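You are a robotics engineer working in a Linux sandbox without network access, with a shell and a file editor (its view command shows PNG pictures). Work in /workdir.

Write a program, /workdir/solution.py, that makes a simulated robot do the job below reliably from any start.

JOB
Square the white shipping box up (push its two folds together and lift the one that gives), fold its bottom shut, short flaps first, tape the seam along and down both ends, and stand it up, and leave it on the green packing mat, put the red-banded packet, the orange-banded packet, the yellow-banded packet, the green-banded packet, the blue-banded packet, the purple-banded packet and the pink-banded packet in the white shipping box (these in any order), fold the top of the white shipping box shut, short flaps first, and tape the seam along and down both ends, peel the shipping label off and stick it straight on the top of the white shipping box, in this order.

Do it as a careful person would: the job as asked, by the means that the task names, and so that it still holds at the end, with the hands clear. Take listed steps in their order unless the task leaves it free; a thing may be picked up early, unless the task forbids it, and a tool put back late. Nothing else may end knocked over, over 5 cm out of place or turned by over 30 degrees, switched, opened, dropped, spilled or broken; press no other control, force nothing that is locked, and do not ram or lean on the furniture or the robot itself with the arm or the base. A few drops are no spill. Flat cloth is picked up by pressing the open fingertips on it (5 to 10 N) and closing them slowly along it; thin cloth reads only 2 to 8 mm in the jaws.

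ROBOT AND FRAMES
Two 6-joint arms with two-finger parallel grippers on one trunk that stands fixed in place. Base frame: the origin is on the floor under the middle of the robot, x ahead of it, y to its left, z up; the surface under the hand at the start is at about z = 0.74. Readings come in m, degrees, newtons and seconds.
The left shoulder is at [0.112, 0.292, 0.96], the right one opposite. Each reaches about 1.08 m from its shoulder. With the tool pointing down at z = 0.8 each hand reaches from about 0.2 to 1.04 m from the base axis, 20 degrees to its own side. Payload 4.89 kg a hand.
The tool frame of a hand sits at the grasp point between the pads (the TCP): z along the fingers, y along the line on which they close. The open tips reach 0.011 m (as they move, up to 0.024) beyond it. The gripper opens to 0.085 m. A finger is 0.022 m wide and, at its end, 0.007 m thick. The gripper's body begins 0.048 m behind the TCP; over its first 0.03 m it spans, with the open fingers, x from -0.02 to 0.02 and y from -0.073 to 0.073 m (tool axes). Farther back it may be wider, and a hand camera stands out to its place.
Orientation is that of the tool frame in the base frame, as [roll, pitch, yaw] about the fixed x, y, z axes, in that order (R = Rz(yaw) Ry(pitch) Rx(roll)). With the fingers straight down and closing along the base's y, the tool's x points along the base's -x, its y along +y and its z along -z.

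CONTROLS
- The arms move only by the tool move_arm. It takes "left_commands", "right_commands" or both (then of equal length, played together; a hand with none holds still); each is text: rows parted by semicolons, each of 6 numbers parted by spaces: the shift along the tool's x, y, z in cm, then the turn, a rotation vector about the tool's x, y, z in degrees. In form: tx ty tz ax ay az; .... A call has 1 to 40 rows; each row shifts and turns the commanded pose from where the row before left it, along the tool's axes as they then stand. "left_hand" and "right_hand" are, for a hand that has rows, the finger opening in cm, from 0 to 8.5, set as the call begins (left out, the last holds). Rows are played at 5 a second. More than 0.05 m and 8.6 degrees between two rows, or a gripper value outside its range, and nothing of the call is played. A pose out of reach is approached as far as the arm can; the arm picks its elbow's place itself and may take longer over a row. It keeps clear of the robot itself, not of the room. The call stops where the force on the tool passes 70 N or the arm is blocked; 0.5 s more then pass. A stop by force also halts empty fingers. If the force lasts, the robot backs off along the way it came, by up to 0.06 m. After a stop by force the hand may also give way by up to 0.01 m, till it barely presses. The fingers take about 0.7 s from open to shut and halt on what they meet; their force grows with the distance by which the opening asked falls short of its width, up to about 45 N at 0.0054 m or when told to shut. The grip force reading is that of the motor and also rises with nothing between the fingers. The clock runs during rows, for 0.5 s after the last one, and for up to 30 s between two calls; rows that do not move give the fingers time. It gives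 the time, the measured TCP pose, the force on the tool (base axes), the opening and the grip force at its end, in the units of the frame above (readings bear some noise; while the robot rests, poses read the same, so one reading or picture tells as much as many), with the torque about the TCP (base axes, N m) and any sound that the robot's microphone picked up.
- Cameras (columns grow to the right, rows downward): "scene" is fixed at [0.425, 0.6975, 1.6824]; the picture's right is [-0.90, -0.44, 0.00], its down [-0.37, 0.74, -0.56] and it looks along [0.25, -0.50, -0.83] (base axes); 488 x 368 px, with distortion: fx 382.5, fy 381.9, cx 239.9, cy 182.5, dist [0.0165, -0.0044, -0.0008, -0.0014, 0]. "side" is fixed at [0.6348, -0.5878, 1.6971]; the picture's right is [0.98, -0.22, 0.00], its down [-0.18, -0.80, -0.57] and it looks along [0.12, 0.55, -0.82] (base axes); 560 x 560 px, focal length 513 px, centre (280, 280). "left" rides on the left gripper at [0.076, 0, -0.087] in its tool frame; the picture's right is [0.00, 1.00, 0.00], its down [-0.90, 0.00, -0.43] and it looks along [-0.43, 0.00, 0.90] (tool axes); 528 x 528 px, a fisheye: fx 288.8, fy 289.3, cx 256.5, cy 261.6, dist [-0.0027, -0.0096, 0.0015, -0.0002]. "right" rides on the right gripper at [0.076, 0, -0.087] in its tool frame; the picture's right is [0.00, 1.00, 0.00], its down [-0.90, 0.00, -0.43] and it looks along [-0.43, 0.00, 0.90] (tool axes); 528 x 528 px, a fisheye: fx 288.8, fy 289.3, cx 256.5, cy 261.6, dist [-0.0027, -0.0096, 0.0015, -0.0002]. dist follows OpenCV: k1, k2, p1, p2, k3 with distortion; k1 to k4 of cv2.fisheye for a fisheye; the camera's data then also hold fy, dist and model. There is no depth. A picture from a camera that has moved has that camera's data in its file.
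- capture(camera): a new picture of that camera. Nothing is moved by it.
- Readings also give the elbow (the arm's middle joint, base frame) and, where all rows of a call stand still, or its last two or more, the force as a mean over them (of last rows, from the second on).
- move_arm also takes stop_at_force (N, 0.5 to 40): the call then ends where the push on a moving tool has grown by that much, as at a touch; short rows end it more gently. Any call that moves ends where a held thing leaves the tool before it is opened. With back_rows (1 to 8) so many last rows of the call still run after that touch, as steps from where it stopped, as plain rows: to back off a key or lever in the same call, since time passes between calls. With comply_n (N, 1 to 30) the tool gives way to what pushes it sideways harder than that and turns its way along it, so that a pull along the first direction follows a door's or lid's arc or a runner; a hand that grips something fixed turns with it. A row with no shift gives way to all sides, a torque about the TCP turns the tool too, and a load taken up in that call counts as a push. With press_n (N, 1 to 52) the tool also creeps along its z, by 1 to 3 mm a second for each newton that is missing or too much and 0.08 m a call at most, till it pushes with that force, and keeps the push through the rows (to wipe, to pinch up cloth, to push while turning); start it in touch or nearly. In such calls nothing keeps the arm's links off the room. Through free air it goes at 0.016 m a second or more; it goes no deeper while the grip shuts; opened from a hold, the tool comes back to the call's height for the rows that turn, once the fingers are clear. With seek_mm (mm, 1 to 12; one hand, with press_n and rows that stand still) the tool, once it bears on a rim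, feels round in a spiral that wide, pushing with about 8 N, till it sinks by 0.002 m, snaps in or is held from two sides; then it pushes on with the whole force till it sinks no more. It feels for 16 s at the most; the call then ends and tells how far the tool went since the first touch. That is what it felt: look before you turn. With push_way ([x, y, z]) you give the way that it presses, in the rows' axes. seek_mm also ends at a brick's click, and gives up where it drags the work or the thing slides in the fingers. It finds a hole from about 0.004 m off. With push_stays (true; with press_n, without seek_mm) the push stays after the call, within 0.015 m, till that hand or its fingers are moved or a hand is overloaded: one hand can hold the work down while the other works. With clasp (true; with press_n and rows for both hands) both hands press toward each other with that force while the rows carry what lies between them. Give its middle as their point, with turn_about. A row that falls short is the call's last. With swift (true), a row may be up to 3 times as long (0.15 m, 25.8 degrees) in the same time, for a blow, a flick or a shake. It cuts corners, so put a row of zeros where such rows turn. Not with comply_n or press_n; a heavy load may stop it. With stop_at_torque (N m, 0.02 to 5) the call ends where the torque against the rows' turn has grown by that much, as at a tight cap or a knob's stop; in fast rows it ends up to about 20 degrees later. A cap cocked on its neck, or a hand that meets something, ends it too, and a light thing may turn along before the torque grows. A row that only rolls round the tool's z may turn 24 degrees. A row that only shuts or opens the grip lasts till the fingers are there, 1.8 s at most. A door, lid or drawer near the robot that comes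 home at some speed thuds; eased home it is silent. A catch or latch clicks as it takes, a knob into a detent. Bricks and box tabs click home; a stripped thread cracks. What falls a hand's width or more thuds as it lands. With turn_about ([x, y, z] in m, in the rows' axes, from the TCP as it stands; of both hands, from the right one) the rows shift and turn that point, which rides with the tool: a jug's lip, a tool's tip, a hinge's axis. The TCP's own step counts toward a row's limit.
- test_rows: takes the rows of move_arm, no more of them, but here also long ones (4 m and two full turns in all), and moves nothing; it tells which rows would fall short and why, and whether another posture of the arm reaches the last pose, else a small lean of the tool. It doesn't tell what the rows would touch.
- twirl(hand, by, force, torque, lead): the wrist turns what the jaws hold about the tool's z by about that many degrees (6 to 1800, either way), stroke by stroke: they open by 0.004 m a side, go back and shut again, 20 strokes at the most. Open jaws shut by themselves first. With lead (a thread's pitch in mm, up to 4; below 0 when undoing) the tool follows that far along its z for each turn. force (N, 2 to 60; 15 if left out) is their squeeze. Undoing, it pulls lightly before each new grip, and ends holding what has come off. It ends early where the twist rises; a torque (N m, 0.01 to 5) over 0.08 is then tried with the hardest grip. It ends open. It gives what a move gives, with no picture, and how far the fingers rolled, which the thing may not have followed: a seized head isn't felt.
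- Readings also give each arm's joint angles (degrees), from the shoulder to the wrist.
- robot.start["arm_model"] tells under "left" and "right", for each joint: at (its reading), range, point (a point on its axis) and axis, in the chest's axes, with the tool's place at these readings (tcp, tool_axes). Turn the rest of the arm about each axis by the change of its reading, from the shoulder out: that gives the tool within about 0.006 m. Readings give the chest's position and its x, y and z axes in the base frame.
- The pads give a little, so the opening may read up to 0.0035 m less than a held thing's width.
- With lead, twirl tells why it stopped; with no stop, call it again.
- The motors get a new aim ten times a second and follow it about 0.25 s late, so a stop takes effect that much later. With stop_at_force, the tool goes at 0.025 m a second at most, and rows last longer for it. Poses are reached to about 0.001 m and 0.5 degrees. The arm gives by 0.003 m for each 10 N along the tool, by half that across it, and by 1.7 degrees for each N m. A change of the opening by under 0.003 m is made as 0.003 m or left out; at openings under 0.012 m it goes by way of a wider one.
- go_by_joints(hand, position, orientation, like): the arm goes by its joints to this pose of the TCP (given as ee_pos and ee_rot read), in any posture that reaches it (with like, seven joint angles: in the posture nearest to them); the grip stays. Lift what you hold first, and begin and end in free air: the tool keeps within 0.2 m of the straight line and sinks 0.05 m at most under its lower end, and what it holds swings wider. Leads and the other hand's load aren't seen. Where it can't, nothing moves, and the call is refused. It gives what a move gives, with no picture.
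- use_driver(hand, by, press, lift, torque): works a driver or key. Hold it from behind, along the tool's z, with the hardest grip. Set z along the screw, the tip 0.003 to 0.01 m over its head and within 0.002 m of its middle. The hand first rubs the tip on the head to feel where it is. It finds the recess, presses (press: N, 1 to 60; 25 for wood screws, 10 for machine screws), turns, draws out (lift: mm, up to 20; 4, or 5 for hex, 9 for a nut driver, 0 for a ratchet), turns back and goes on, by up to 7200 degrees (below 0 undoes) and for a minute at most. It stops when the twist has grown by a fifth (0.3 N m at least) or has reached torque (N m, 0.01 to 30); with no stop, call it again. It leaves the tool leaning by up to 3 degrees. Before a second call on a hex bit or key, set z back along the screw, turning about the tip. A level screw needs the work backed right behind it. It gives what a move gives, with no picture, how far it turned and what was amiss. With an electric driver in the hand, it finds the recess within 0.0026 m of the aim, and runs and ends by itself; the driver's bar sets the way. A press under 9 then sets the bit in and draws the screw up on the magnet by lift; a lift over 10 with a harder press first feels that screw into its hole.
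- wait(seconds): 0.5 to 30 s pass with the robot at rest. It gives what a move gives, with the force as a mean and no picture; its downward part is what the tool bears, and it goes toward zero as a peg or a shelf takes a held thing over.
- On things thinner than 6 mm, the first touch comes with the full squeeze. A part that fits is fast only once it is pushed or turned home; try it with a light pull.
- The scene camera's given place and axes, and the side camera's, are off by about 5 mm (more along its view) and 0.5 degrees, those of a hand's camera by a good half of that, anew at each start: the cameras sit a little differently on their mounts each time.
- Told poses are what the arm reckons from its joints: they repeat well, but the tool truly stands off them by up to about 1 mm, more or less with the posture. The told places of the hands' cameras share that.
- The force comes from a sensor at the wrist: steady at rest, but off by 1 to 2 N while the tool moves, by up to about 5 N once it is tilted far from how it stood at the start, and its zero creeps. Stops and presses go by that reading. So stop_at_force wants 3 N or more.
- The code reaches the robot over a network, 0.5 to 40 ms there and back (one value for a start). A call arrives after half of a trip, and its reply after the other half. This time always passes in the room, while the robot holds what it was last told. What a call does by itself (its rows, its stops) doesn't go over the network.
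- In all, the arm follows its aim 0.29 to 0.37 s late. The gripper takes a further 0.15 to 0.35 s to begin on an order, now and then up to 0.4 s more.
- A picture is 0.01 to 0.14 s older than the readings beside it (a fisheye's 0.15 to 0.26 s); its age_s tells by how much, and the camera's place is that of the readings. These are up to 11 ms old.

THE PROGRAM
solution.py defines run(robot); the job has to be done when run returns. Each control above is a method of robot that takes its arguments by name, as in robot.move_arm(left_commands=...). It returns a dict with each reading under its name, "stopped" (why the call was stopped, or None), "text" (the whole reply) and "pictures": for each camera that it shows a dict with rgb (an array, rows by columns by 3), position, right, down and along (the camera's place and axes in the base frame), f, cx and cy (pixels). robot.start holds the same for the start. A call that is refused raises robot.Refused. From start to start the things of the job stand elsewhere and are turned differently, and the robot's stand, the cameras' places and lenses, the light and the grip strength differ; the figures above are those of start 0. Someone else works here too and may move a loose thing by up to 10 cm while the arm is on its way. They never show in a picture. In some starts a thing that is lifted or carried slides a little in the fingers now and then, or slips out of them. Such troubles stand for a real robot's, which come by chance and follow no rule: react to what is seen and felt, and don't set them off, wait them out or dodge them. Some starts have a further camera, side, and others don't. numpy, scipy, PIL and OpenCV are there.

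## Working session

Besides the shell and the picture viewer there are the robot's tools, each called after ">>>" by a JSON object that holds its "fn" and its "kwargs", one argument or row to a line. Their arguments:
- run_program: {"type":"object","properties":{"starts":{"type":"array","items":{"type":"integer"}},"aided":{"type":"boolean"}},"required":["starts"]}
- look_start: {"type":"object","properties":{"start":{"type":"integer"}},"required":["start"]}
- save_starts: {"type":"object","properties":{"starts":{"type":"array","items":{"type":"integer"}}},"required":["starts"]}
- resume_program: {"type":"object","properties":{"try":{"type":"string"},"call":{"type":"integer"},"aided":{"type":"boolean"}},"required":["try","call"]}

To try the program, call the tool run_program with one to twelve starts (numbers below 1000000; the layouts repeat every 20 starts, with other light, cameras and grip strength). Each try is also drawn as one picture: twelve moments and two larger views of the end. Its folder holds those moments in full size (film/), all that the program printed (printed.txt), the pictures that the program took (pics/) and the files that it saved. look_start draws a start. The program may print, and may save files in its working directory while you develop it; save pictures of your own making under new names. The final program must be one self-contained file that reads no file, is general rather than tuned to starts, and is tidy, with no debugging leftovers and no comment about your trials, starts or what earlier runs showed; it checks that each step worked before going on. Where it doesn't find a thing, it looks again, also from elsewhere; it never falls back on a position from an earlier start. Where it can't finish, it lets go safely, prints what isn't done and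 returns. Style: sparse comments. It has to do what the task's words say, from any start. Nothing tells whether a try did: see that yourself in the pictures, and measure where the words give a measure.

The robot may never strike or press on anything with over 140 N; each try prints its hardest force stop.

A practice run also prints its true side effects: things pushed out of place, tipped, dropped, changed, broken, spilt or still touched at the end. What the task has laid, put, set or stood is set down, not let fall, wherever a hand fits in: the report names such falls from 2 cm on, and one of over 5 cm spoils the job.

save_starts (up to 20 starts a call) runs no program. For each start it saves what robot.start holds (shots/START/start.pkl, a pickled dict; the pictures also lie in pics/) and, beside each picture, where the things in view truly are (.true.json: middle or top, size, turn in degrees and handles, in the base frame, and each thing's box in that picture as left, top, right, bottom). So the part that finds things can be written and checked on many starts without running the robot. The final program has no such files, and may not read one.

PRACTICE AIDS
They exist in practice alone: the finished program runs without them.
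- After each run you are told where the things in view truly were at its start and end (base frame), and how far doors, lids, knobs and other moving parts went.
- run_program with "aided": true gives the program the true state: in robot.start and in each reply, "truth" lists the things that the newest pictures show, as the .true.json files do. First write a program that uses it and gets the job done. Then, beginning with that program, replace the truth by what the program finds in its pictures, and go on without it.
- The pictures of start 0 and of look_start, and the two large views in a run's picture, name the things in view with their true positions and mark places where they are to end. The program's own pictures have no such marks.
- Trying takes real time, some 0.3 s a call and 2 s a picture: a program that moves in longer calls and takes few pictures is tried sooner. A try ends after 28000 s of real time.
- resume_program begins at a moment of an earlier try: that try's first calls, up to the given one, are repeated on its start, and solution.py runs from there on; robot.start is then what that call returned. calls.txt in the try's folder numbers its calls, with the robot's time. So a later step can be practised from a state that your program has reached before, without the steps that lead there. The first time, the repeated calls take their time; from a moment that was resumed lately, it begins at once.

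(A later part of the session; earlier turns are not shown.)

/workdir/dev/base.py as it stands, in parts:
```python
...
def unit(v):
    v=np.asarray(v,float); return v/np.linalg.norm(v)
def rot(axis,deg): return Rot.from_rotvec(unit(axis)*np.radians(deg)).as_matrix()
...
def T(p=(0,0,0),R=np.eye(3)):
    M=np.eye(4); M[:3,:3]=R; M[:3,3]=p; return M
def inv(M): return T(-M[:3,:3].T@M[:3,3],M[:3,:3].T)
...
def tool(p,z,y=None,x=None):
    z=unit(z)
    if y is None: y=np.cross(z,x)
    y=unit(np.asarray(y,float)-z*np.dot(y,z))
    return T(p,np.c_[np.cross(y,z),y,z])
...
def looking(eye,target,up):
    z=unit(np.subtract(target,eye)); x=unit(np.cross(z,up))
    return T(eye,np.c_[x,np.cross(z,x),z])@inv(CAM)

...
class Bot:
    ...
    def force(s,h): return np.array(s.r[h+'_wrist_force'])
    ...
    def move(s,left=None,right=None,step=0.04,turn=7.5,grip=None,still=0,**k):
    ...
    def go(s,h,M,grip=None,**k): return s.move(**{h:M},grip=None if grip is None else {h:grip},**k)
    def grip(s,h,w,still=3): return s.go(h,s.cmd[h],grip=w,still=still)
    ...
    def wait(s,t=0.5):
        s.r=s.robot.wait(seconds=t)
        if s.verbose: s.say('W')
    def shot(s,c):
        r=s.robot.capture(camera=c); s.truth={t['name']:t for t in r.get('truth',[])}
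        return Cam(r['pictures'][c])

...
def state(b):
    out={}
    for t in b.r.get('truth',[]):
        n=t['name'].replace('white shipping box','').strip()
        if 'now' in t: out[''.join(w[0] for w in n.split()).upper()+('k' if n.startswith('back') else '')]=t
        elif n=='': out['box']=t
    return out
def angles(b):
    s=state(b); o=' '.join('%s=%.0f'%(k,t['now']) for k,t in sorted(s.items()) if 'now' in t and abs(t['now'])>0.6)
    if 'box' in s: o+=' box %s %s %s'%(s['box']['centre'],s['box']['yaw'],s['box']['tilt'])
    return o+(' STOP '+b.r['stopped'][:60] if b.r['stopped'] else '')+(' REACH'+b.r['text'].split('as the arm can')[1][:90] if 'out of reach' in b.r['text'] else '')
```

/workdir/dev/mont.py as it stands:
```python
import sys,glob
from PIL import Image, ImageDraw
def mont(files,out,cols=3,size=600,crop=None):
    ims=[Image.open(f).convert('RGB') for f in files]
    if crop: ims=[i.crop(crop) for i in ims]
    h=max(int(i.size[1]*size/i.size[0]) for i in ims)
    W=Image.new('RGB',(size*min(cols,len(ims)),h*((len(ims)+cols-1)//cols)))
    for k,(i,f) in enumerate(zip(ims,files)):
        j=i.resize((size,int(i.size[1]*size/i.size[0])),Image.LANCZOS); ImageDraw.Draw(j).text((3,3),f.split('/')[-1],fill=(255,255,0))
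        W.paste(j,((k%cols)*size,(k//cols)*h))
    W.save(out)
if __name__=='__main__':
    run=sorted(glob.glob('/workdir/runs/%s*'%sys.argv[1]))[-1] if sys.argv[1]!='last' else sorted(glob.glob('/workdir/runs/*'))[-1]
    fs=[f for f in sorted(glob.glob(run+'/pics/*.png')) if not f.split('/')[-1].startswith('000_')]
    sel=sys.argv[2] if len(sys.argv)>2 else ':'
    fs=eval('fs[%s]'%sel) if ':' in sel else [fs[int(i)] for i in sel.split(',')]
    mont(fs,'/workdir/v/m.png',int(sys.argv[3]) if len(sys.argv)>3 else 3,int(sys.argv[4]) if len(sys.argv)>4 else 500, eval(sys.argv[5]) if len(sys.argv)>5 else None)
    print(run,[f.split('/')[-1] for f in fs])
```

>>> {"fn": "resume_program", "kwargs": {
  "try": "010_start0",
  "call": 17,
  "aided": true
}}

```text
start 0: the program ran to its end; ended at 99 s after 19 calls; force stops 0; side effects: parcel back is still touched; parcel back bottom is still touched; picture: runs/012_start0/film.png
truly, at the start (base frame, m): white shipping box middle [0.74, 0.135, 0.742], turned -90.0 degrees; green packing mat top [0.748, 0.05, 0.74], turned 90.0 degrees; red-banded packet middle [0.609, 0.363, 0.75], turned -157.0 degrees; white shipping box inside top [0.695, 0.135, 0.828], turned -90.0 degrees; orange-banded packet middle [0.72, 0.345, 0.75], turned -92.0 degrees; yellow-banded packet middle [0.846, 0.328, 0.75], turned 8.0 degrees; green-banded packet middle [0.919, 0.456, 0.75], turned 60.0 degrees; blue-banded packet middle [0.605, 0.477, 0.75], turned -121.0 degrees; purple-banded packet middle [0.745, 0.571, 0.75], turned -177.0 degrees; pink-banded packet middle [0.802, 0.459, 0.75], turned -40.0 degrees; shipping label middle [0.798, -0.415, 0.815], turned -90.0 degrees; white shipping box back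 bottom flap middle [0.646, -0.035, 0.752], turned to 0.0 degrees (shut 90.0, open 0.0); white shipping box right bottom flap middle [0.65, -0.08, 0.745], turned to -0.0 degrees (shut 90.0, open 0.0); white shipping box front bottom flap middle [0.646, 0.135, 0.742], turned to 0.0 degrees (shut 90.0, open 0.0); white shipping box back wall middle [0.74, -0.035, 0.752], turned to 178.0 degrees (shut 90.0, open 0.0); white shipping box right wall middle [0.74, -0.08, 0.745], turned to 2.0 degrees (shut 90.0, open 0.0)
truly, at the end (base frame, m): white shipping box middle [0.774, 0.098, 0.742], turned -130.0 degrees; red-banded packet middle [0.609, 0.363, 0.75], turned -157.0 degrees; orange-banded packet middle [0.719, 0.347, 0.75], turned -92.0 degrees; yellow-banded packet middle [0.846, 0.328, 0.75], turned 8.0 degrees; green-banded packet middle [0.919, 0.456, 0.75], turned 60.0 degrees; blue-banded packet middle [0.605, 0.477, 0.75], turned -121.0 degrees; purple-banded packet middle [0.745, 0.571, 0.75], turned -177.0 degrees; pink-banded packet middle [0.802, 0.459, 0.75], turned -40.0 degrees; shipping label middle [0.798, -0.415, 0.815], turned -90.0 degrees; white shipping box back bottom flap middle [0.705, 0.162, 0.914], turned to 1.9 degrees (shut 90.0, open 0.0); white shipping box back wall middle [0.777, 0.102, 0.915], turned to 88.6 degrees (shut 90.0, open 0.0); white shipping box front bottom flap middle [0.702, 0.158, 0.742], turned to 0.3 degrees (shut 90.0, open 0.0); white shipping box left bottom flap middle [0.784, 0.248, 0.829], turned to 16.5 degrees (shut 90.0, open 0.0); white shipping box back top flap middle [0.849, 0.042, 0.915], turned to 0.0 degrees (shut 90.0, open 0.0); white shipping box left wall middle [0.86, 0.201, 0.829], turned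 to 91.4 degrees (shut 90.0, open 0.0); white shipping box right bottom flap middle [0.622, 0.056, 0.828], turned to 0.0 degrees (shut 90.0, open 0.0)
truly, parts that move: white shipping box back bottom flap turns from 90 (shut) to 0 (open) degrees: 0 at the start, 0 to 1.9 on the way, 1.9 at the end; white shipping box right bottom flap turns from 90 (shut) to 0 (open) degrees: -0 at the start, -0 to -0 on the way, 0 at the end; white shipping box front bottom flap turns from 90 (shut) to 0 (open) degrees: 0 at the start, 0 to 0.3 on the way, 0.3 at the end; white shipping box back wall turns from 90 (shut) to 0 (open) degrees: 178 at the start, 45.5 to 178 on the way, 88.6 at the end; white shipping box right wall turns from 90 (shut) to 0 (open) degrees: 2 at the start, 2 to 134.5 on the way, 93.8 at the end; white shipping box right top flap turns from 90 (shut) to 0 (open) degrees: 0 at the start, 0 to 0 on the way, 0 at the end; white shipping box front top flap turns from 90 (shut) to 0 (open) degrees: 0 at the start, 0 to 0 on the way, 0 at the end; white shipping box back top flap turns from 90 (shut) to 0 (open) degrees: 0 at the start, 0 to 0 on the way, 0 at the end
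s L [-0.2, -0.4, 0.1] R [0.7, -1.6, 1.8] BWk=46 RW=134 box [0.742, 0.148, 0.742] -90.0 0
w L [-0.1, -0.5, 0.2] R [0.8, -1.7, 1.8] BWk=46 RW=134 box [0.742, 0.148, 0.742] -90.0 0
up L [-0.6, -0.2, 0.3] R [-0.3, 0.0, 0.5] BWk=86 RW=94 box [0.742, 0.15, 0.742] -90.0 0
w L [-0.5, -0.7, -0.2] R [-0.4, 0.0, 0.6] BWk=87 RW=93 box [0.742, 0.15, 0.742] -90.0 0
 L [-0.3, -0.7, 0.1] R [-0.3, -0.1, 0.7] BWk=87 LW=93 RW=93 box [0.742, 0.15, 0.742] -90.0 0
0.15
hold L [0.1, -0.1, 0.0] R [0.5, -0.1, 6.7] BWk=86 LW=94 RW=94 box [0.742, 0.15, 0.742] -90.0 0
A L [1.1, 1.6, -2.1] R [-0.9, 0.7, 7.0] BWk=86 LW=94 RW=94 box [0.742, 0.15, 0.742] -90.0 0 REACH: row 15 (row 15: joint 4 at its end (1 is at the shoulder); short by 0.004 m and 3.0 degr
[-8.3, 53.8, 0.0, 148.7, 272.7, 83.6, -90.9]
0 L [1.1, 1.5, -1.8] R [-1.9, 0.7, 6.8] BWk=86 LW=94 RW=94 box [0.742, 0.15, 0.742] -90.0 0
45 L [0.1, 3.7, -2.1] R [0.8, -1.5, 3.9] BWk=79 LBF=7 LW=101 box [0.757, 0.107, 0.742] -85.0 0
90 L [-0.3, 2.2, -2.7] R [1.5, -0.8, 2.4] BWk=78 LBF=6 LW=102 box [0.784, 0.069, 0.742] -88.0 0
back L [0.7, 1.2, -1.8] R [0.0, -0.1, 2.4] BWk=77 LBF=2 LW=103 box [0.784, 0.069, 0.742] -88.0 0
135 L [-2.3, 1.9, -2.1] R [1.5, -0.7, 3.0] BWk=78 LBF=2 LW=102 box [0.8, 0.051, 0.742] -99.0 0
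back L [1.5, 1.5, -2.2] R [-1.0, -0.4, 2.1] BWk=78 LBF=2 LW=102 box [0.8, 0.05, 0.742] -98.0 0
150 L [-9.0, 3.3, 1.5] R [1.1, -0.4, 5.5] BBFk=2 BWk=88 LBF=37 LW=92 box [0.774, 0.098, 0.742] -130.0 0
w L [-7.4, 4.4, 0.3] R [1.1, -0.6, 5.7] BBFk=2 BWk=89 LBF=37 LW=92 box [0.774, 0.098, 0.742] -130.0 0
back L [1.4, 1.9, -2.1] R [0.3, -0.7, 6.2] BBFk=2 BWk=89 LBF=16 LW=91 box [0.774, 0.098, 0.742] -130.0 0
```

```bash
cd /workdir
cat > solution.py <<'E'
import sys; sys.path.insert(0,'/workdir/dev')
from base import *
from kin import *
ROLLER=np.array([0.2325,-0.0355,0])
def run(robot):
    b=Bot(robot); b.verbose=False
    def rep(tag): print(tag,'F',np.round(b.force('right')-f0,1),'M',b.r['right_torque'],b.r['right_gripper_width'],angles(b),*[l for l in b.r['text'].split('\n') if 'sound' in l or 'heard' in l])
    f0=0
    b.go('left',tool([0.5,0.42,1.0],-Z,Y),grip=0)
    GUN=T([0.67,-0.277,0.769],rot(Z,-0))
    HOLD=tool([0.035,0,0],-Z,-Y)
    G=GUN@HOLD@T(R=rot(Z,-9))
    b.go('right',tool([0.70,-0.277,0.9],-Z,rot(Z,-90)@Y),grip=0.05)
    b.go('right',T([0,0,0.13])@G); print(b.r['right_joint angles'])
    b.go('right',G); b.grip('right',0,still=6)
    b.go('right',T([0,0,0.15])@G,still=3); print([t for t in b.r['truth'] if 'gun' in t['name']])
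    def gun(p,phi):
        R=np.c_[-Z,-Y,-X]@rot(Z,-phi)
        return T(np.array(p)-R@ROLLER,R)@HOLD
    b.go('right',tool([0.62,-0.25,1.1],-Z,rot(Z,-90)@Y))
    b.go('right',tool([0.62,-0.25,1.1],rot(Y,45)@X,Y))
    b.go('right',gun([0.74,-0.12,0.85],0)); print(b.r['right_joint angles'])
    b.go('left',looking([0.70,0.16,0.93],[0.74,-0.1,0.77],[-1,0,0]))
    b.go('right',gun([0.74,-0.12,0.775],0),still=3); f0=b.force('right'); b.shot('left')
    for z in(0.767,0.764,0.762):
        b.go('right',gun([0.74,-0.12,z],0),still=3); rep(z)
    for y in(-0.11,-0.09,-0.05):
        b.go('right',gun([0.74,y,z],0),step=0.005); rep(y)
    b.shot('side')
    b.go('right',gun([0.74,y,z+0.04],0),step=0.005); rep('lift')
    b.shot('side'); b.shot('left')
    print(b.r['text'][-300:]); print([t for t in b.r['truth'] if 'packet' not in t['name'] and 'white' not in t['name']])
E
```

```text
(no output)
```

>>> {"fn": "run_program", "kwargs": {
  "starts": [0],
  "aided": true
}}

```text
start 0: the program ran to its end; ended at 39 s after 22 calls; force stops 0; side effects: pc gun is still touched; picture: runs/013_start0/film.png
truly, at the start (base frame, m): white shipping box middle [0.74, 0.135, 0.742], turned -90.0 degrees; green packing mat top [0.748, 0.05, 0.74], turned 90.0 degrees; red-banded packet middle [0.609, 0.363, 0.75], turned -157.0 degrees; white shipping box inside top [0.695, 0.135, 0.828], turned -90.0 degrees; orange-banded packet middle [0.72, 0.345, 0.75], turned -92.0 degrees; yellow-banded packet middle [0.846, 0.328, 0.75], turned 8.0 degrees; green-banded packet middle [0.919, 0.456, 0.75], turned 60.0 degrees; blue-banded packet middle [0.605, 0.477, 0.75], turned -121.0 degrees; purple-banded packet middle [0.745, 0.571, 0.75], turned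 -177.0 degrees; pink-banded packet middle [0.802, 0.459, 0.75], turned -40.0 degrees; shipping label middle [0.798, -0.415, 0.815], turned -90.0 degrees; white shipping box back bottom flap middle [0.646, -0.035, 0.752], turned to 0.0 degrees (shut 90.0, open 0.0); white shipping box right bottom flap middle [0.65, -0.08, 0.745], turned to -0.0 degrees (shut 90.0, open 0.0); white shipping box front bottom flap middle [0.646, 0.135, 0.742], turned to 0.0 degrees (shut 90.0, open 0.0); white shipping box back wall middle [0.74, -0.035, 0.752], turned to 178.0 degrees (shut 90.0, open 0.0); white shipping box right wall middle [0.74, -0.08, 0.745], turned to 2.0 degrees (shut 90.0, open 0.0)
truly, at the end (base frame, m): green packing mat top [0.748, 0.05, 0.74], turned 90.0 degrees; red-banded packet middle [0.609, 0.363, 0.75], turned -157.0 degrees; white shipping box inside top [0.695, 0.135, 0.829], turned -90.0 degrees; orange-banded packet middle [0.72, 0.345, 0.75], turned -92.0 degrees; yellow-banded packet middle [0.846, 0.328, 0.75], turned 8.0 degrees; green-banded packet middle [0.919, 0.456, 0.75], turned 60.0 degrees; blue-banded packet middle [0.605, 0.477, 0.75], turned -121.0 degrees; purple-banded packet middle [0.745, 0.571, 0.75], turned -177.0 degrees; pink-banded packet middle [0.802, 0.459, 0.75], turned -40.0 degrees; shipping label middle [0.798, -0.415, 0.815], turned -90.0 degrees; blue tape gun middle [0.741, -0.102, 0.943], turned -129.0 degrees; white shipping box back wall middle [0.74, -0.035, 0.752], turned to 178.0 degrees (shut 90.0, open 0.0); white shipping box left wall middle [0.74, 0.18, 0.749], turned to 2.0 degrees (shut 90.0, open 0.0); white shipping box front top flap middle [0.834, 0.135, 0.742], turned to -0.0 degrees (shut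 90.0, open 0.0); white shipping box front bottom flap middle [0.646, 0.135, 0.742], turned to -0.0 degrees (shut 90.0, open 0.0); white shipping box back top flap middle [0.834, -0.035, 0.752], turned to 0.0 degrees (shut 90.0, open 0.0)
truly, parts that move: white shipping box back bottom flap turns from 90 (shut) to 0 (open) degrees: 0 at the start, 0 to 0 on the way, 0 at the end; white shipping box right bottom flap turns from 90 (shut) to 0 (open) degrees: -0 at the start, -0 to -0 on the way, -0 at the end; white shipping box front bottom flap turns from 90 (shut) to 0 (open) degrees: 0 at the start, 0 to 0 on the way, -0 at the end; white shipping box back wall turns from 90 (shut) to 0 (open) degrees: 178 at the start, 178 to 178 on the way, 178 at the end; white shipping box right wall turns from 90 (shut) to 0 (open) degrees: 2 at the start, 2 to 2 on the way, 2 at the end; white shipping box right top flap turns from 90 (shut) to 0 (open) degrees: -0 at the start, -0 to -0 on the way, -0 at the end; white shipping box left bottom flap turns from 90 (shut) to 0 (open) degrees: 0 at the start, 0 to 0 on the way, 0 at the end; white shipping box left wall turns from 90 (shut) to 0 (open) degrees: 2 at the start, 2 to 2 on the way, 2 at the end
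[0.9, 28.8, 0.0, 90.3, 119.1, 90.0, 171.9]
[{'name': 'blue tape gun', 'centre': [0.759, -0.25, 0.919], 'size': [0.307, 0.125, 0.058], 'yaw': 9.0, 'tilt': 0, 'foot_top_z': [0.89, 0.948], 'handles': [[0.669, -0.282, 0.919]]}]
[16.1, 41.4, 0.0, 105.8, 236.9, 106.3, 0.1]
0.767 F [-0.6  0.  -0.4] M [0.05, 0.05, -0.02] 0.022 BWk=178 LW=2 box [0.74, 0.135, 0.742] -90.0 0
0.764 F [-0.6 -0.9 -0.6] M [0.04, -0.05, 0.1] 0.022 BWk=178 LW=2 box [0.74, 0.135, 0.744] -90.0 1
0.762 F [-0.5 -0.3  0.7] M [0.06, 0.12, 0.01] 0.022 BWk=178 LW=2 box [0.74, 0.135, 0.746] -90.0 2
-0.11 F [ 0.6  0.3 -0.7] M [0.04, -0.08, -0.09] 0.022 BWk=178 LW=2 box [0.74, 0.135, 0.746] -90.0 2
-0.09 F [-0.1 -0.9  4.3] M [0.05, 0.1, 0.01] 0.022 BWk=178 LW=2 box [0.74, 0.135, 0.746] -90.0 2
-0.05 F [ 0.  -1.6  7.5] M [0.05, 0.02, 0.02] 0.022 BWk=178 LW=2 box [0.74, 0.135, 0.746] -90.0 2
lift F [ 0.  -0.3 -0.5] M [0.04, 0.03, 0.0] 0.022 BWk=178 LW=2 box [0.74, 0.135, 0.742] -90.0 0

right_grip_force: 44.6
right_joint angles: [23.4, 50.3, 0.0, 97.6, 238.0, 113.5, -0.1]
right_elbow: [0.3569, -0.2838, 1.2319]
right joints allow a turn about the tool's z of: [170.0, -170.0]
chest position: [0.0002, 0.0, 0.9599]
chest axes: [[1.0, 0.0, -0.0001], [0.0, 1.0, 0.0], [0.0001, 0.0, 1.0]]
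[{'name': 'green packing mat', 'top': [0.748, 0.05, 0.74], 'size': [0.47, 0.345], 'yaw': 90.0}, {'name': 'shipping label', 'centre': [0.798, -0.415, 0.815], 'size': [0.092, 0.12, 0.0], 'yaw': -90.0, 'tilt': 0, 'foot_top_z': [0.815, 0.816]}, {'name': 'blue tape gun', 'centre': [0.741, -0.102, 0.943], 'size': [0.307, 0.125, 0.058], 'yaw': -131.0, 'tilt': 90, 'foot_top_z': [0.789, 1.096], 'handles': [[0.741, -0.085, 1.036]]}]
```

```bash
cd /workdir; python3 dev/mont.py last 0:4 2 700 "(100,100,460,460)"
```

```text
/workdir/runs/013_start0 ['016_left.png', '025_side.png', '027_side.png', '028_left.png']
```

View /workdir/v/m.png

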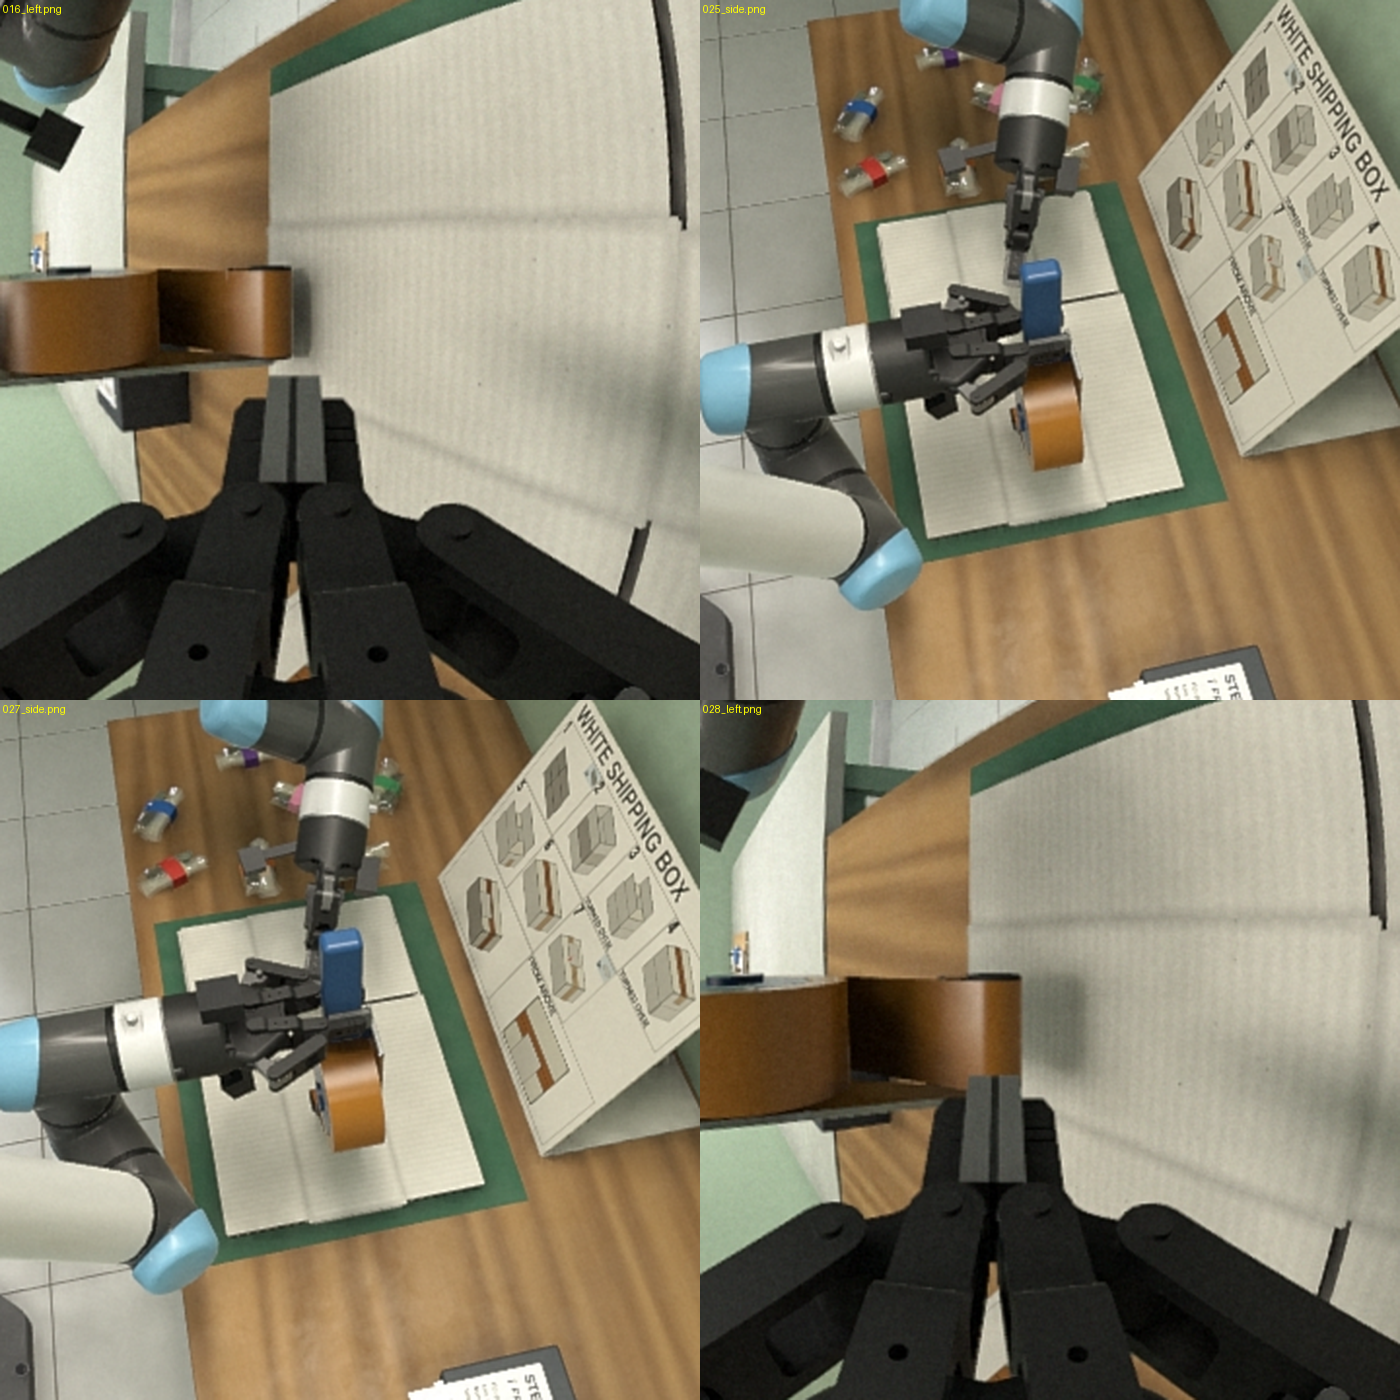

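```bash
cd /workdir; cat > solution.py <<'E'
import sys; sys.path.insert(0,'/workdir/dev')
from base import *
from kin import *
ROLLER=np.array([0.2325,-0.0355,0])
def run(robot):
    b=Bot(robot); b.verbose=False
    def rep(tag): print(tag,'F',np.round(b.force('right')-f0,1),'M',b.r['right_torque'],*[l for l in b.r['text'].split('\n') if not l.startswith(('clock','left','right','chest'))])
    HOLD=tool([0.035,0,0],-Z,-Y)
    def gun(p,phi):
        R=np.c_[-Z,-Y,-X]@rot(Z,-phi)
        return T(np.array(p)-R@ROLLER,R)@HOLD
    b.go('left',tool([0.6,0.45,1.0],-Z,Y))
    for phi,y0,z in((0,-0.03,0.761),(38,0.0,0.761),(-35,0.02,0.760)):
        b.go('right',gun([0.74,y0,0.80],phi),still=3); f0=b.force('right')
        b.go('right',gun([0.74,y0,0.77],phi))
        b.go('right',gun([0.74,y0,z],phi),step=0.003,still=5); rep(phi)
        b.go('right',gun([0.74,y0+0.05,z],phi),step=0.005); rep('roll')
        b.go('right',gun([0.74,y0+0.06,0.80],phi),step=0.005); rep('lift')
        b.shot('scene')
E
```

```text
(no output)
```

>>> {"fn": "resume_program", "kwargs": {
  "try": "013_start0",
  "call": 22,
  "aided": true
}}

```text
start 0: the program ran to its end; ended at 75 s after 19 calls; force stops 0; side effects: pc gun is still touched; picture: runs/014_start0/film.png
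truly, at the start (base frame, m): white shipping box middle [0.74, 0.135, 0.742], turned -90.0 degrees; green packing mat top [0.748, 0.05, 0.74], turned 90.0 degrees; red-banded packet middle [0.609, 0.363, 0.75], turned -157.0 degrees; white shipping box inside top [0.695, 0.135, 0.828], turned -90.0 degrees; orange-banded packet middle [0.72, 0.345, 0.75], turned -92.0 degrees; yellow-banded packet middle [0.846, 0.328, 0.75], turned 8.0 degrees; green-banded packet middle [0.919, 0.456, 0.75], turned 60.0 degrees; blue-banded packet middle [0.605, 0.477, 0.75], turned -121.0 degrees; purple-banded packet middle [0.745, 0.571, 0.75], turned -177.0 degrees; pink-banded packet middle [0.802, 0.459, 0.75], turned -40.0 degrees; shipping label middle [0.798, -0.415, 0.815], turned -90.0 degrees; white shipping box back bottom flap middle [0.646, -0.035, 0.752], turned to 0.0 degrees (shut 90.0, open 0.0); white shipping box right bottom flap middle [0.65, -0.08, 0.745], turned to -0.0 degrees (shut 90.0, open 0.0); white shipping box front bottom flap middle [0.646, 0.135, 0.742], turned to 0.0 degrees (shut 90.0, open 0.0); white shipping box back wall middle [0.74, -0.035, 0.752], turned to 178.0 degrees (shut 90.0, open 0.0); white shipping box right wall middle [0.74, -0.08, 0.745], turned to 2.0 degrees (shut 90.0, open 0.0)
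truly, at the end (base frame, m): green packing mat top [0.748, 0.05, 0.74], turned 90.0 degrees; red-banded packet middle [0.609, 0.363, 0.75], turned -157.0 degrees; white shipping box inside top [0.695, 0.135, 0.828], turned -90.0 degrees; orange-banded packet middle [0.72, 0.345, 0.75], turned -92.0 degrees; yellow-banded packet middle [0.846, 0.328, 0.75], turned 8.0 degrees; green-banded packet middle [0.919, 0.456, 0.75], turned 60.0 degrees; blue-banded packet middle [0.605, 0.477, 0.75], turned -121.0 degrees; purple-banded packet middle [0.745, 0.571, 0.75], turned -177.0 degrees; pink-banded packet middle [0.802, 0.459, 0.75], turned -40.0 degrees; shipping label middle [0.798, -0.415, 0.815], turned -90.0 degrees; blue tape gun middle [0.742, 0.117, 0.946], turned -90.0 degrees; white shipping box left wall middle [0.74, 0.18, 0.749], turned to 2.0 degrees (shut 90.0, open 0.0); white shipping box left top flap middle [0.83, 0.18, 0.749], turned to 0.0 degrees (shut 90.0, open 0.0); white shipping box left bottom flap middle [0.65, 0.18, 0.749], turned to 0.0 degrees (shut 90.0, open 0.0); white shipping box front top flap middle [0.834, 0.135, 0.742], turned to 0.0 degrees (shut 90.0, open 0.0); white shipping box front bottom flap middle [0.646, 0.135, 0.742], turned to 0.0 degrees (shut 90.0, open 0.0)
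truly, parts that move: white shipping box back bottom flap turns from 90 (shut) to 0 (open) degrees: 0 at the start, 0 to 0 on the way, 0 at the end; white shipping box right bottom flap turns from 90 (shut) to 0 (open) degrees: -0 at the start, -0 to -0 on the way, 0 at the end; white shipping box front bottom flap turns from 90 (shut) to 0 (open) degrees: 0 at the start, 0 to 0 on the way, 0 at the end; white shipping box back wall turns from 90 (shut) to 0 (open) degrees: 178 at the start, 178 to 178 on the way, 178 at the end; white shipping box right wall turns from 90 (shut) to 0 (open) degrees: 2 at the start, 2 to 2 on the way, 2 at the end; white shipping box right top flap turns from 90 (shut) to 0 (open) degrees: -0 at the start, -0 to -0 on the way, 0 at the end; white shipping box left bottom flap turns from 90 (shut) to 0 (open) degrees: 0 at the start, 0 to 0 on the way, 0 at the end; white shipping box left wall turns from 90 (shut) to 0 (open) degrees: 2 at the start, 2 to 2 on the way, 2 at the end
0 F [ 0.2 -0.6 10. ] M [0.11, 0.08, 0.04]
roll F [-0.9 -0.9 10.9] M [0.25, 0.06, 0.14]
lift F [0.8 0.2 0. ] M [0.04, -0.06, 0.07]
38 F [-0.9  0.5 -0.3] M [-0.18, -0.01, -0.08] the right forearm leant on something, up to 78 N hardest press of base, trunk or arm so far: 78 N stops so far: 2 stopped in row 4 (right hand): the arm was blocked (forearm on something outside); the commanded pose is now the measured one
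roll F [-0.3  0.5 -0.3] M [-0.18, -0.01, -0.05] the right forearm leant on something, up to 65 N hardest press of base, trunk or arm so far: 78 N stops so far: 3 stopped in row 9 (right hand): the arm was blocked (forearm on something outside); the commanded pose is now the measured one
lift F [-1.2 -0.4  0. ] M [-0.18, 0.03, 0.06] the right forearm leant on something, up to 11 N hardest press of base, trunk or arm so far: 78 N stops so far: 3
-35 F [-0.8  1.6  9.6] M [-0.39, 0.21, -0.12] hardest press of base, trunk or arm so far: 78 N stops so far: 3
roll F [-1.  -1.1  6.7] M [-0.57, -0.05, 0.04] hardest press of base, trunk or arm so far: 78 N stops so far: 3
lift F [ 0.5  0.4 -1. ] M [0.22, -0.16, -0.09] hardest press of base, trunk or arm so far: 78 N stops so far: 3
```

```bash
cd /workdir; python3 dev/mont.py last 0:3 3 500 "(150,60,350,260)"
```

```text
/workdir/runs/014_start0 ['029_left.png', '038_scene.png', '045_scene.png']
```

View /workdir/v/m.png

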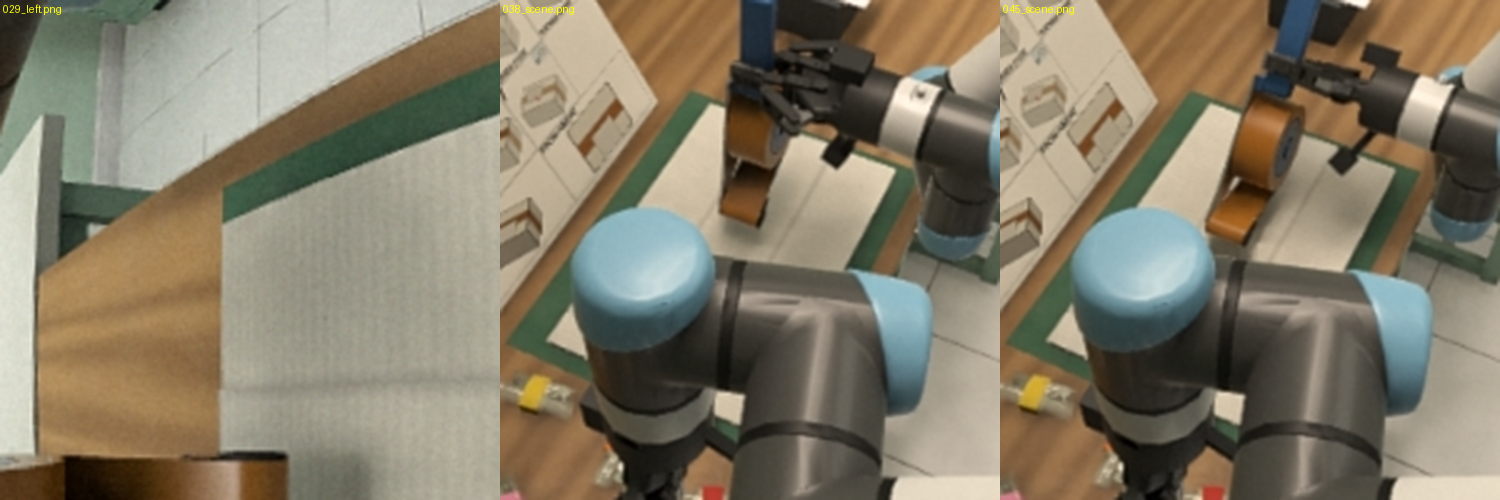

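```bash
cd /workdir
cat > dev/steps.py <<'E'
from base import *
from kin import *
TABLE=0.74
HA,HB,HC=0.1335,0.0885,0.0505
FLAP=0.086
SIDE={'left':1,'right':-1}
def reach_tip(w): return 0.024-0.013*(w/0.085)**2.2
def finger(p,z,y=None,x=None,w=0.0):
    z=unit(z); return tool(np.asarray(p,float)-reach_tip(w)*z,z,y,x)
def rep(b,tag): print(tag,'L',b.r['left_wrist_force'],'R',b.r['right_wrist_force'],angles(b),*[l for l in b.r['text'].split('\n') if 'leant' in l or 'sound' in l or 'heard' in l])

def square(b,F,hold=12):
    def edge(y,h,a,s):
        a=np.radians(a); z=np.array([0,s*np.sin(a),-np.cos(a)]); n=np.array([0,s*np.cos(a),np.sin(a)])
        return F@finger(np.array([0,y,h])-0.007*n,z,Y)
    def at(a,pre,rad=0):
        t=np.radians(a); al=np.interp(a,[15,50,90],[10,20,35])
        return (edge(0.13-pre,0.0035+0.014*max(0,np.sin(np.radians(al))-0.17),al,-1),
                edge(-0.13-(0.17-rad)*np.cos(t)+pre,0.004+(0.17-rad)*np.sin(t),10,1))
    b.move(edge(0.142,0.11,10,-1),edge(-0.312,0.11,10,1),grip={'left':0,'right':0})
    b.move(edge(0.14,0.0035,10,-1),edge(-0.31,0.010,10,1),step=0.02)
    b.move(*at(2,0.014),step=0.005)
    W=[at(*v) for v in((6,.014,0),(12,.012,0),(20,.008,0),(30,.005,0),(40,.004,0),(50,.003,0.002),(60,0.002,0.004),(70,0.001,0.006),(80,0.001,0.008),(88,0,0.009))]
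    b.move(*zip(*W),step=0.015); rep(b,88)
    b.go('left',[F@T([0,0.06,0.06])@inv(F)@b.cmd['left'],edge(0.28,0.2,10,-1)])
    b.go('right',[at(a,0,r)[1] for a,r in((100,.009),(110,.010),(120,.011),(128,.011),(134,.011))],step=0.012); rep(b,134)
    b.wait(hold)
    b.go('right',T([0,0,0.08])@b.cmd['right'],step=0.006); rep(b,'up')

def clasp_pose(M,h,out,d,lean=55,w=0.05,off=0.02):
    s=SIDE[h]; inw=-s*M[:3,1]; a=np.radians(lean)
    z=np.cos(a)*d+np.sin(a)*inw; n=np.cos(a)*inw-np.sin(a)*d
    p=M[:3,3]-inw*(HA+out)-off*d-0.011*n
    return finger(p,z,x=-n,w=w)

def tumble(b,M0,to,half0,half1,yaw=0):
    d0=unit(np.cross(M0[:3,1],Z)-Z); ax=M0[:3,1]
    pose=lambda out:{h:clasp_pose(M0,h,out,d0) for h in SIDE}
    b.move(**{h:T([0,0,0.13])@P for h,P in pose(0.04).items()},grip={'left':0.05,'right':0.05}); rep(b,'over')
    b.move(**pose(0.025)); rep(b,'beside')
    b.move(**pose(-0.005),step=0.008,still=2); rep(b,'clasp')
    H={h:inv(M0)@P for h,P in pose(-0.005).items()}
    Ms=[]
    for a,lift in [(0,0.008)]+[(a,0.008) for a in range(6,91,6)]+[(90,-0.001)]:
        t=np.radians(a); p=M0[:3,3]+(np.r_[to,0]-M0[:3,3])*a/90; p[2]=TABLE+half0*np.cos(t)+half1*np.sin(t)+lift
        Ms.append(T(p,rot(Z,yaw*a/90)@rot(ax,a)@M0[:3,:3]))
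    b.move(**{h:[M@H[h] for M in Ms] for h in SIDE},step=0.015,turn=4,still=2); rep(b,'turned')
    M1=T([0,0,0.001])@Ms[-1]
    b.move(**{h:M1@inv(M0)@P for h,P in pose(0.03).items()},step=0.01)
    b.move(**{h:T([0,0,0.2])@b.cmd[h] for h in SIDE}); rep(b,'free')
    return M1

def short_pose(M,h,a,r=0.068,out=0.0,lean=None):
    s=SIDE[h]; t=np.radians(a); l=np.radians(np.interp(a,[0,90,135],[35,30,22]) if lean is None else lean)
    e=np.array([0,-s*np.sin(t),np.cos(t)]); n=np.array([0,s*np.cos(t),np.sin(t)])
    z=np.array([0,-s*np.sin(l),-np.cos(l)]); x=np.array([0,s*np.cos(l),-np.sin(l)])
    p=np.array([0,s*0.1317,0.047])+r*e+n*(0.002+out+0.011*abs(n@x))
    return M@finger(p,z,x=x)
E
cat > solution.py <<'E'
import sys; sys.path.insert(0,'/workdir/dev')
from steps import *
def run(robot):
    b=Bot(robot); b.verbose=False
    square(b,T([0.74,0.135,TABLE]))
    s=state(b); w=s['RW']['pivot']
    M=T([w[0],w[1]+0.13,TABLE+HB],np.c_[Z,Y,-X])
    M=tumble(b,M,[0.68,0.03],HB,HC+FLAP)
    b.shot('side')
    b.move(**{h:T([0,0,0.05])@short_pose(M,h,0,out=0.04) for h in SIDE},grip={'left':0,'right':0}); rep(b,'over')
    b.move(**{h:short_pose(M,h,0,out=0.005) for h in SIDE},still=2); rep(b,0)
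    cur=0
    for a in (20,45,90,110,130):
        b.move(**{h:[short_pose(M,h,v) for v in np.linspace(cur,a,5)[1:]] for h in SIDE},still=2); rep(b,a); cur=a
    b.shot('side')
    for a in (120,110,100,90,80,70):
        b.move(**{h:short_pose(M,h,a) for h in SIDE},still=2); rep(b,a)
E
```

```text
(no output)
```

>>> {"fn": "run_program", "kwargs": {
  "starts": [0],
  "aided": true
}}

```text
start 0: the program ran to its end; ended at 74 s after 29 calls; force stops 0; side effects: parcel left bottom is still touched; parcel right bottom is still touched; picture: runs/015_start0/film.png
truly, at the start (base frame, m): white shipping box middle [0.74, 0.135, 0.742], turned -90.0 degrees; green packing mat top [0.748, 0.05, 0.74], turned 90.0 degrees; red-banded packet middle [0.609, 0.363, 0.75], turned -157.0 degrees; white shipping box inside top [0.695, 0.135, 0.828], turned -90.0 degrees; orange-banded packet middle [0.72, 0.345, 0.75], turned -92.0 degrees; yellow-banded packet middle [0.846, 0.328, 0.75], turned 8.0 degrees; green-banded packet middle [0.919, 0.456, 0.75], turned 60.0 degrees; blue-banded packet middle [0.605, 0.477, 0.75], turned -121.0 degrees; purple-banded packet middle [0.745, 0.571, 0.75], turned -177.0 degrees; pink-banded packet middle [0.802, 0.459, 0.75], turned -40.0 degrees; shipping label middle [0.798, -0.415, 0.815], turned -90.0 degrees; white shipping box back bottom flap middle [0.646, -0.035, 0.752], turned to 0.0 degrees (shut 90.0, open 0.0); white shipping box right bottom flap middle [0.65, -0.08, 0.745], turned to -0.0 degrees (shut 90.0, open 0.0); white shipping box front bottom flap middle [0.646, 0.135, 0.742], turned to 0.0 degrees (shut 90.0, open 0.0); white shipping box back wall middle [0.74, -0.035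, 0.752], turned to 178.0 degrees (shut 90.0, open 0.0); white shipping box right wall middle [0.74, -0.08, 0.745], turned to 2.0 degrees (shut 90.0, open 0.0)
truly, at the end (base frame, m): white shipping box middle [0.595, 0.033, 0.876], turned -90.0 degrees; green packing mat top [0.748, 0.05, 0.74], turned 90.0 degrees; red-banded packet middle [0.609, 0.363, 0.75], turned -157.0 degrees; white shipping box inside top [0.682, 0.033, 0.921], turned -90.0 degrees; orange-banded packet middle [0.719, 0.348, 0.75], turned -92.0 degrees; yellow-banded packet middle [0.846, 0.328, 0.75], turned 8.0 degrees; green-banded packet middle [0.919, 0.456, 0.75], turned 60.0 degrees; blue-banded packet middle [0.605, 0.477, 0.75], turned -121.0 degrees; purple-banded packet middle [0.745, 0.571, 0.75], turned -177.0 degrees; pink-banded packet middle [0.802, 0.459, 0.75], turned -40.0 degrees; shipping label middle [0.798, -0.415, 0.815], turned -90.0 degrees; white shipping box right bottom flap middle [0.682, -0.06, 0.939], turned to 69.1 degrees (shut 90.0, open 0.0); white shipping box left bottom flap middle [0.681, 0.123, 0.938], turned to 69.8 degrees (shut 90.0, open 0.0); white shipping box right wall middle [0.682, -0.1, 0.876], turned to 89.0 degrees (shut 90.0, open 0.0); white shipping box left wall middle [0.682, 0.163, 0.876], turned to 89.0 degrees (shut 90.0, open 0.0); white shipping box front bottom flap middle [0.595, 0.033, 0.97], turned to 0.0 degrees (shut 90.0, open 0.0)
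truly, parts that move: white shipping box back bottom flap turns from 90 (shut) to 0 (open) degrees: 0 at the start, 0 to 0 on the way, 0 at the end; white shipping box right bottom flap turns from 90 (shut) to 0 (open) degrees: -0 at the start, -0 to 128.2 on the way, 69.1 at the end; white shipping box front bottom flap turns from 90 (shut) to 0 (open) degrees: 0 at the start, 0 to 0 on the way, 0 at the end; white shipping box back wall turns from 90 (shut) to 0 (open) degrees: 178 at the start, 47 to 178 on the way, 91 at the end; white shipping box right wall turns from 90 (shut) to 0 (open) degrees: 2 at the start, 2 to 133 on the way, 89 at the end; white shipping box left wall turns from 90 (shut) to 0 (open) degrees: 2 at the start, 2 to 89.7 on the way, 89 at the end; white shipping box left bottom flap turns from 90 (shut) to 0 (open) degrees: 0 at the start, 0 to 127.2 on the way, 69.8 at the end; white shipping box left top flap turns from 90 (shut) to 0 (open) degrees: 0 at the start, 0 to 0 on the way, 0 at the end
88 L [1.1, 7.5, -3.5] R [-0.4, -3.3, 15.2] LW=88 RW=88 box [0.74, 0.135, 0.743] -90.0 0
134 L [0.4, 0.1, -0.8] R [0.2, -1.9, 1.8] BWk=47 RW=133 box [0.74, 0.141, 0.742] -90.0 0
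up L [-0.3, -0.1, -0.5] R [0.3, -1.2, -0.2] BWk=91 RW=89 box [0.74, 0.143, 0.742] -90.0 0
over L [1.8, 2.8, -4.0] R [1.0, -3.5, 3.1] LW=89 RW=89 box [0.74, 0.143, 0.742] -90.0 0
beside L [1.7, 3.2, -3.1] R [0.2, -2.9, 3.6] LW=89 RW=89 box [0.74, 0.143, 0.742] -90.0 0
clasp L [1.2, 17.9, -4.3] R [0.1, -17.9, 3.6] LW=90 RW=90 box [0.74, 0.144, 0.742] -90.0 0
turned L [1.0, 18.5, -3.6] R [0.6, -16.1, 5.8] LW=89 RW=89 box [0.595, 0.032, 0.876] -90.0 90
free L [1.2, 3.0, -5.1] R [-0.3, -3.8, 2.4] LW=89 RW=89 box [0.595, 0.032, 0.876] -90.0 90
over L [1.0, 1.7, -1.9] R [0.2, -2.3, 2.4] LW=89 RW=89 box [0.595, 0.032, 0.876] -90.0 90
0 L [0.9, 1.3, -2.2] R [-0.3, -2.5, 2.6] LW=89 RW=89 box [0.595, 0.032, 0.876] -90.0 90
20 L [0.5, 5.1, -1.6] R [0.0, -6.5, 2.2] LBF=20 LW=89 RBF=19 RW=89 box [0.595, 0.032, 0.878] -90.0 90
45 L [0.6, 4.8, -1.0] R [0.0, -4.5, 4.1] LBF=44 LW=89 RBF=43 RW=89 box [0.595, 0.033, 0.876] -90.0 90
90 L [0.7, 3.0, 1.9] R [0.8, -4.2, 5.3] LBF=88 LW=89 RBF=88 RW=89 box [0.595, 0.033, 0.876] -90.0 90
110 L [0.8, 1.2, 2.4] R [0.4, -1.5, 5.6] LBF=107 LW=89 RBF=108 RW=89 box [0.595, 0.033, 0.876] -90.0 90
130 L [0.1, 0.0, 2.6] R [0.9, -0.3, 4.9] BWk=91 LBF=127 LW=89 RBF=128 RW=89 box [0.595, 0.033, 0.876] -90.0 90
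120 L [0.7, -1.0, -0.1] R [-0.7, 0.6, 1.8] LBF=118 LW=89 RBF=120 RW=89 box [0.595, 0.033, 0.876] -90.0 90
110 L [0.4, -1.0, -0.8] R [-0.3, -0.1, 2.4] LBF=108 LW=89 RBF=110 RW=89 box [0.595, 0.033, 0.876] -90.0 90
100 L [0.7, 0.0, -0.9] R [-0.3, -1.2, 2.4] LBF=99 LW=89 RBF=100 RW=89 box [0.595, 0.033, 0.876] -90.0 90
90 L [0.3, 1.7, -0.5] R [1.7, -2.1, 2.3] LBF=89 LW=89 RBF=89 RW=89 box [0.595, 0.033, 0.876] -90.0 90
80 L [1.3, 1.2, -1.2] R [-0.3, -2.1, 2.2] LBF=80 LW=89 RBF=79 RW=89 box [0.595, 0.033, 0.876] -90.0 90
70 L [0.3, 0.8, -1.9] R [-0.3, -2.6, 1.7] LBF=70 LW=89 RBF=69 RW=89 box [0.595, 0.033, 0.876] -90.0 90
```

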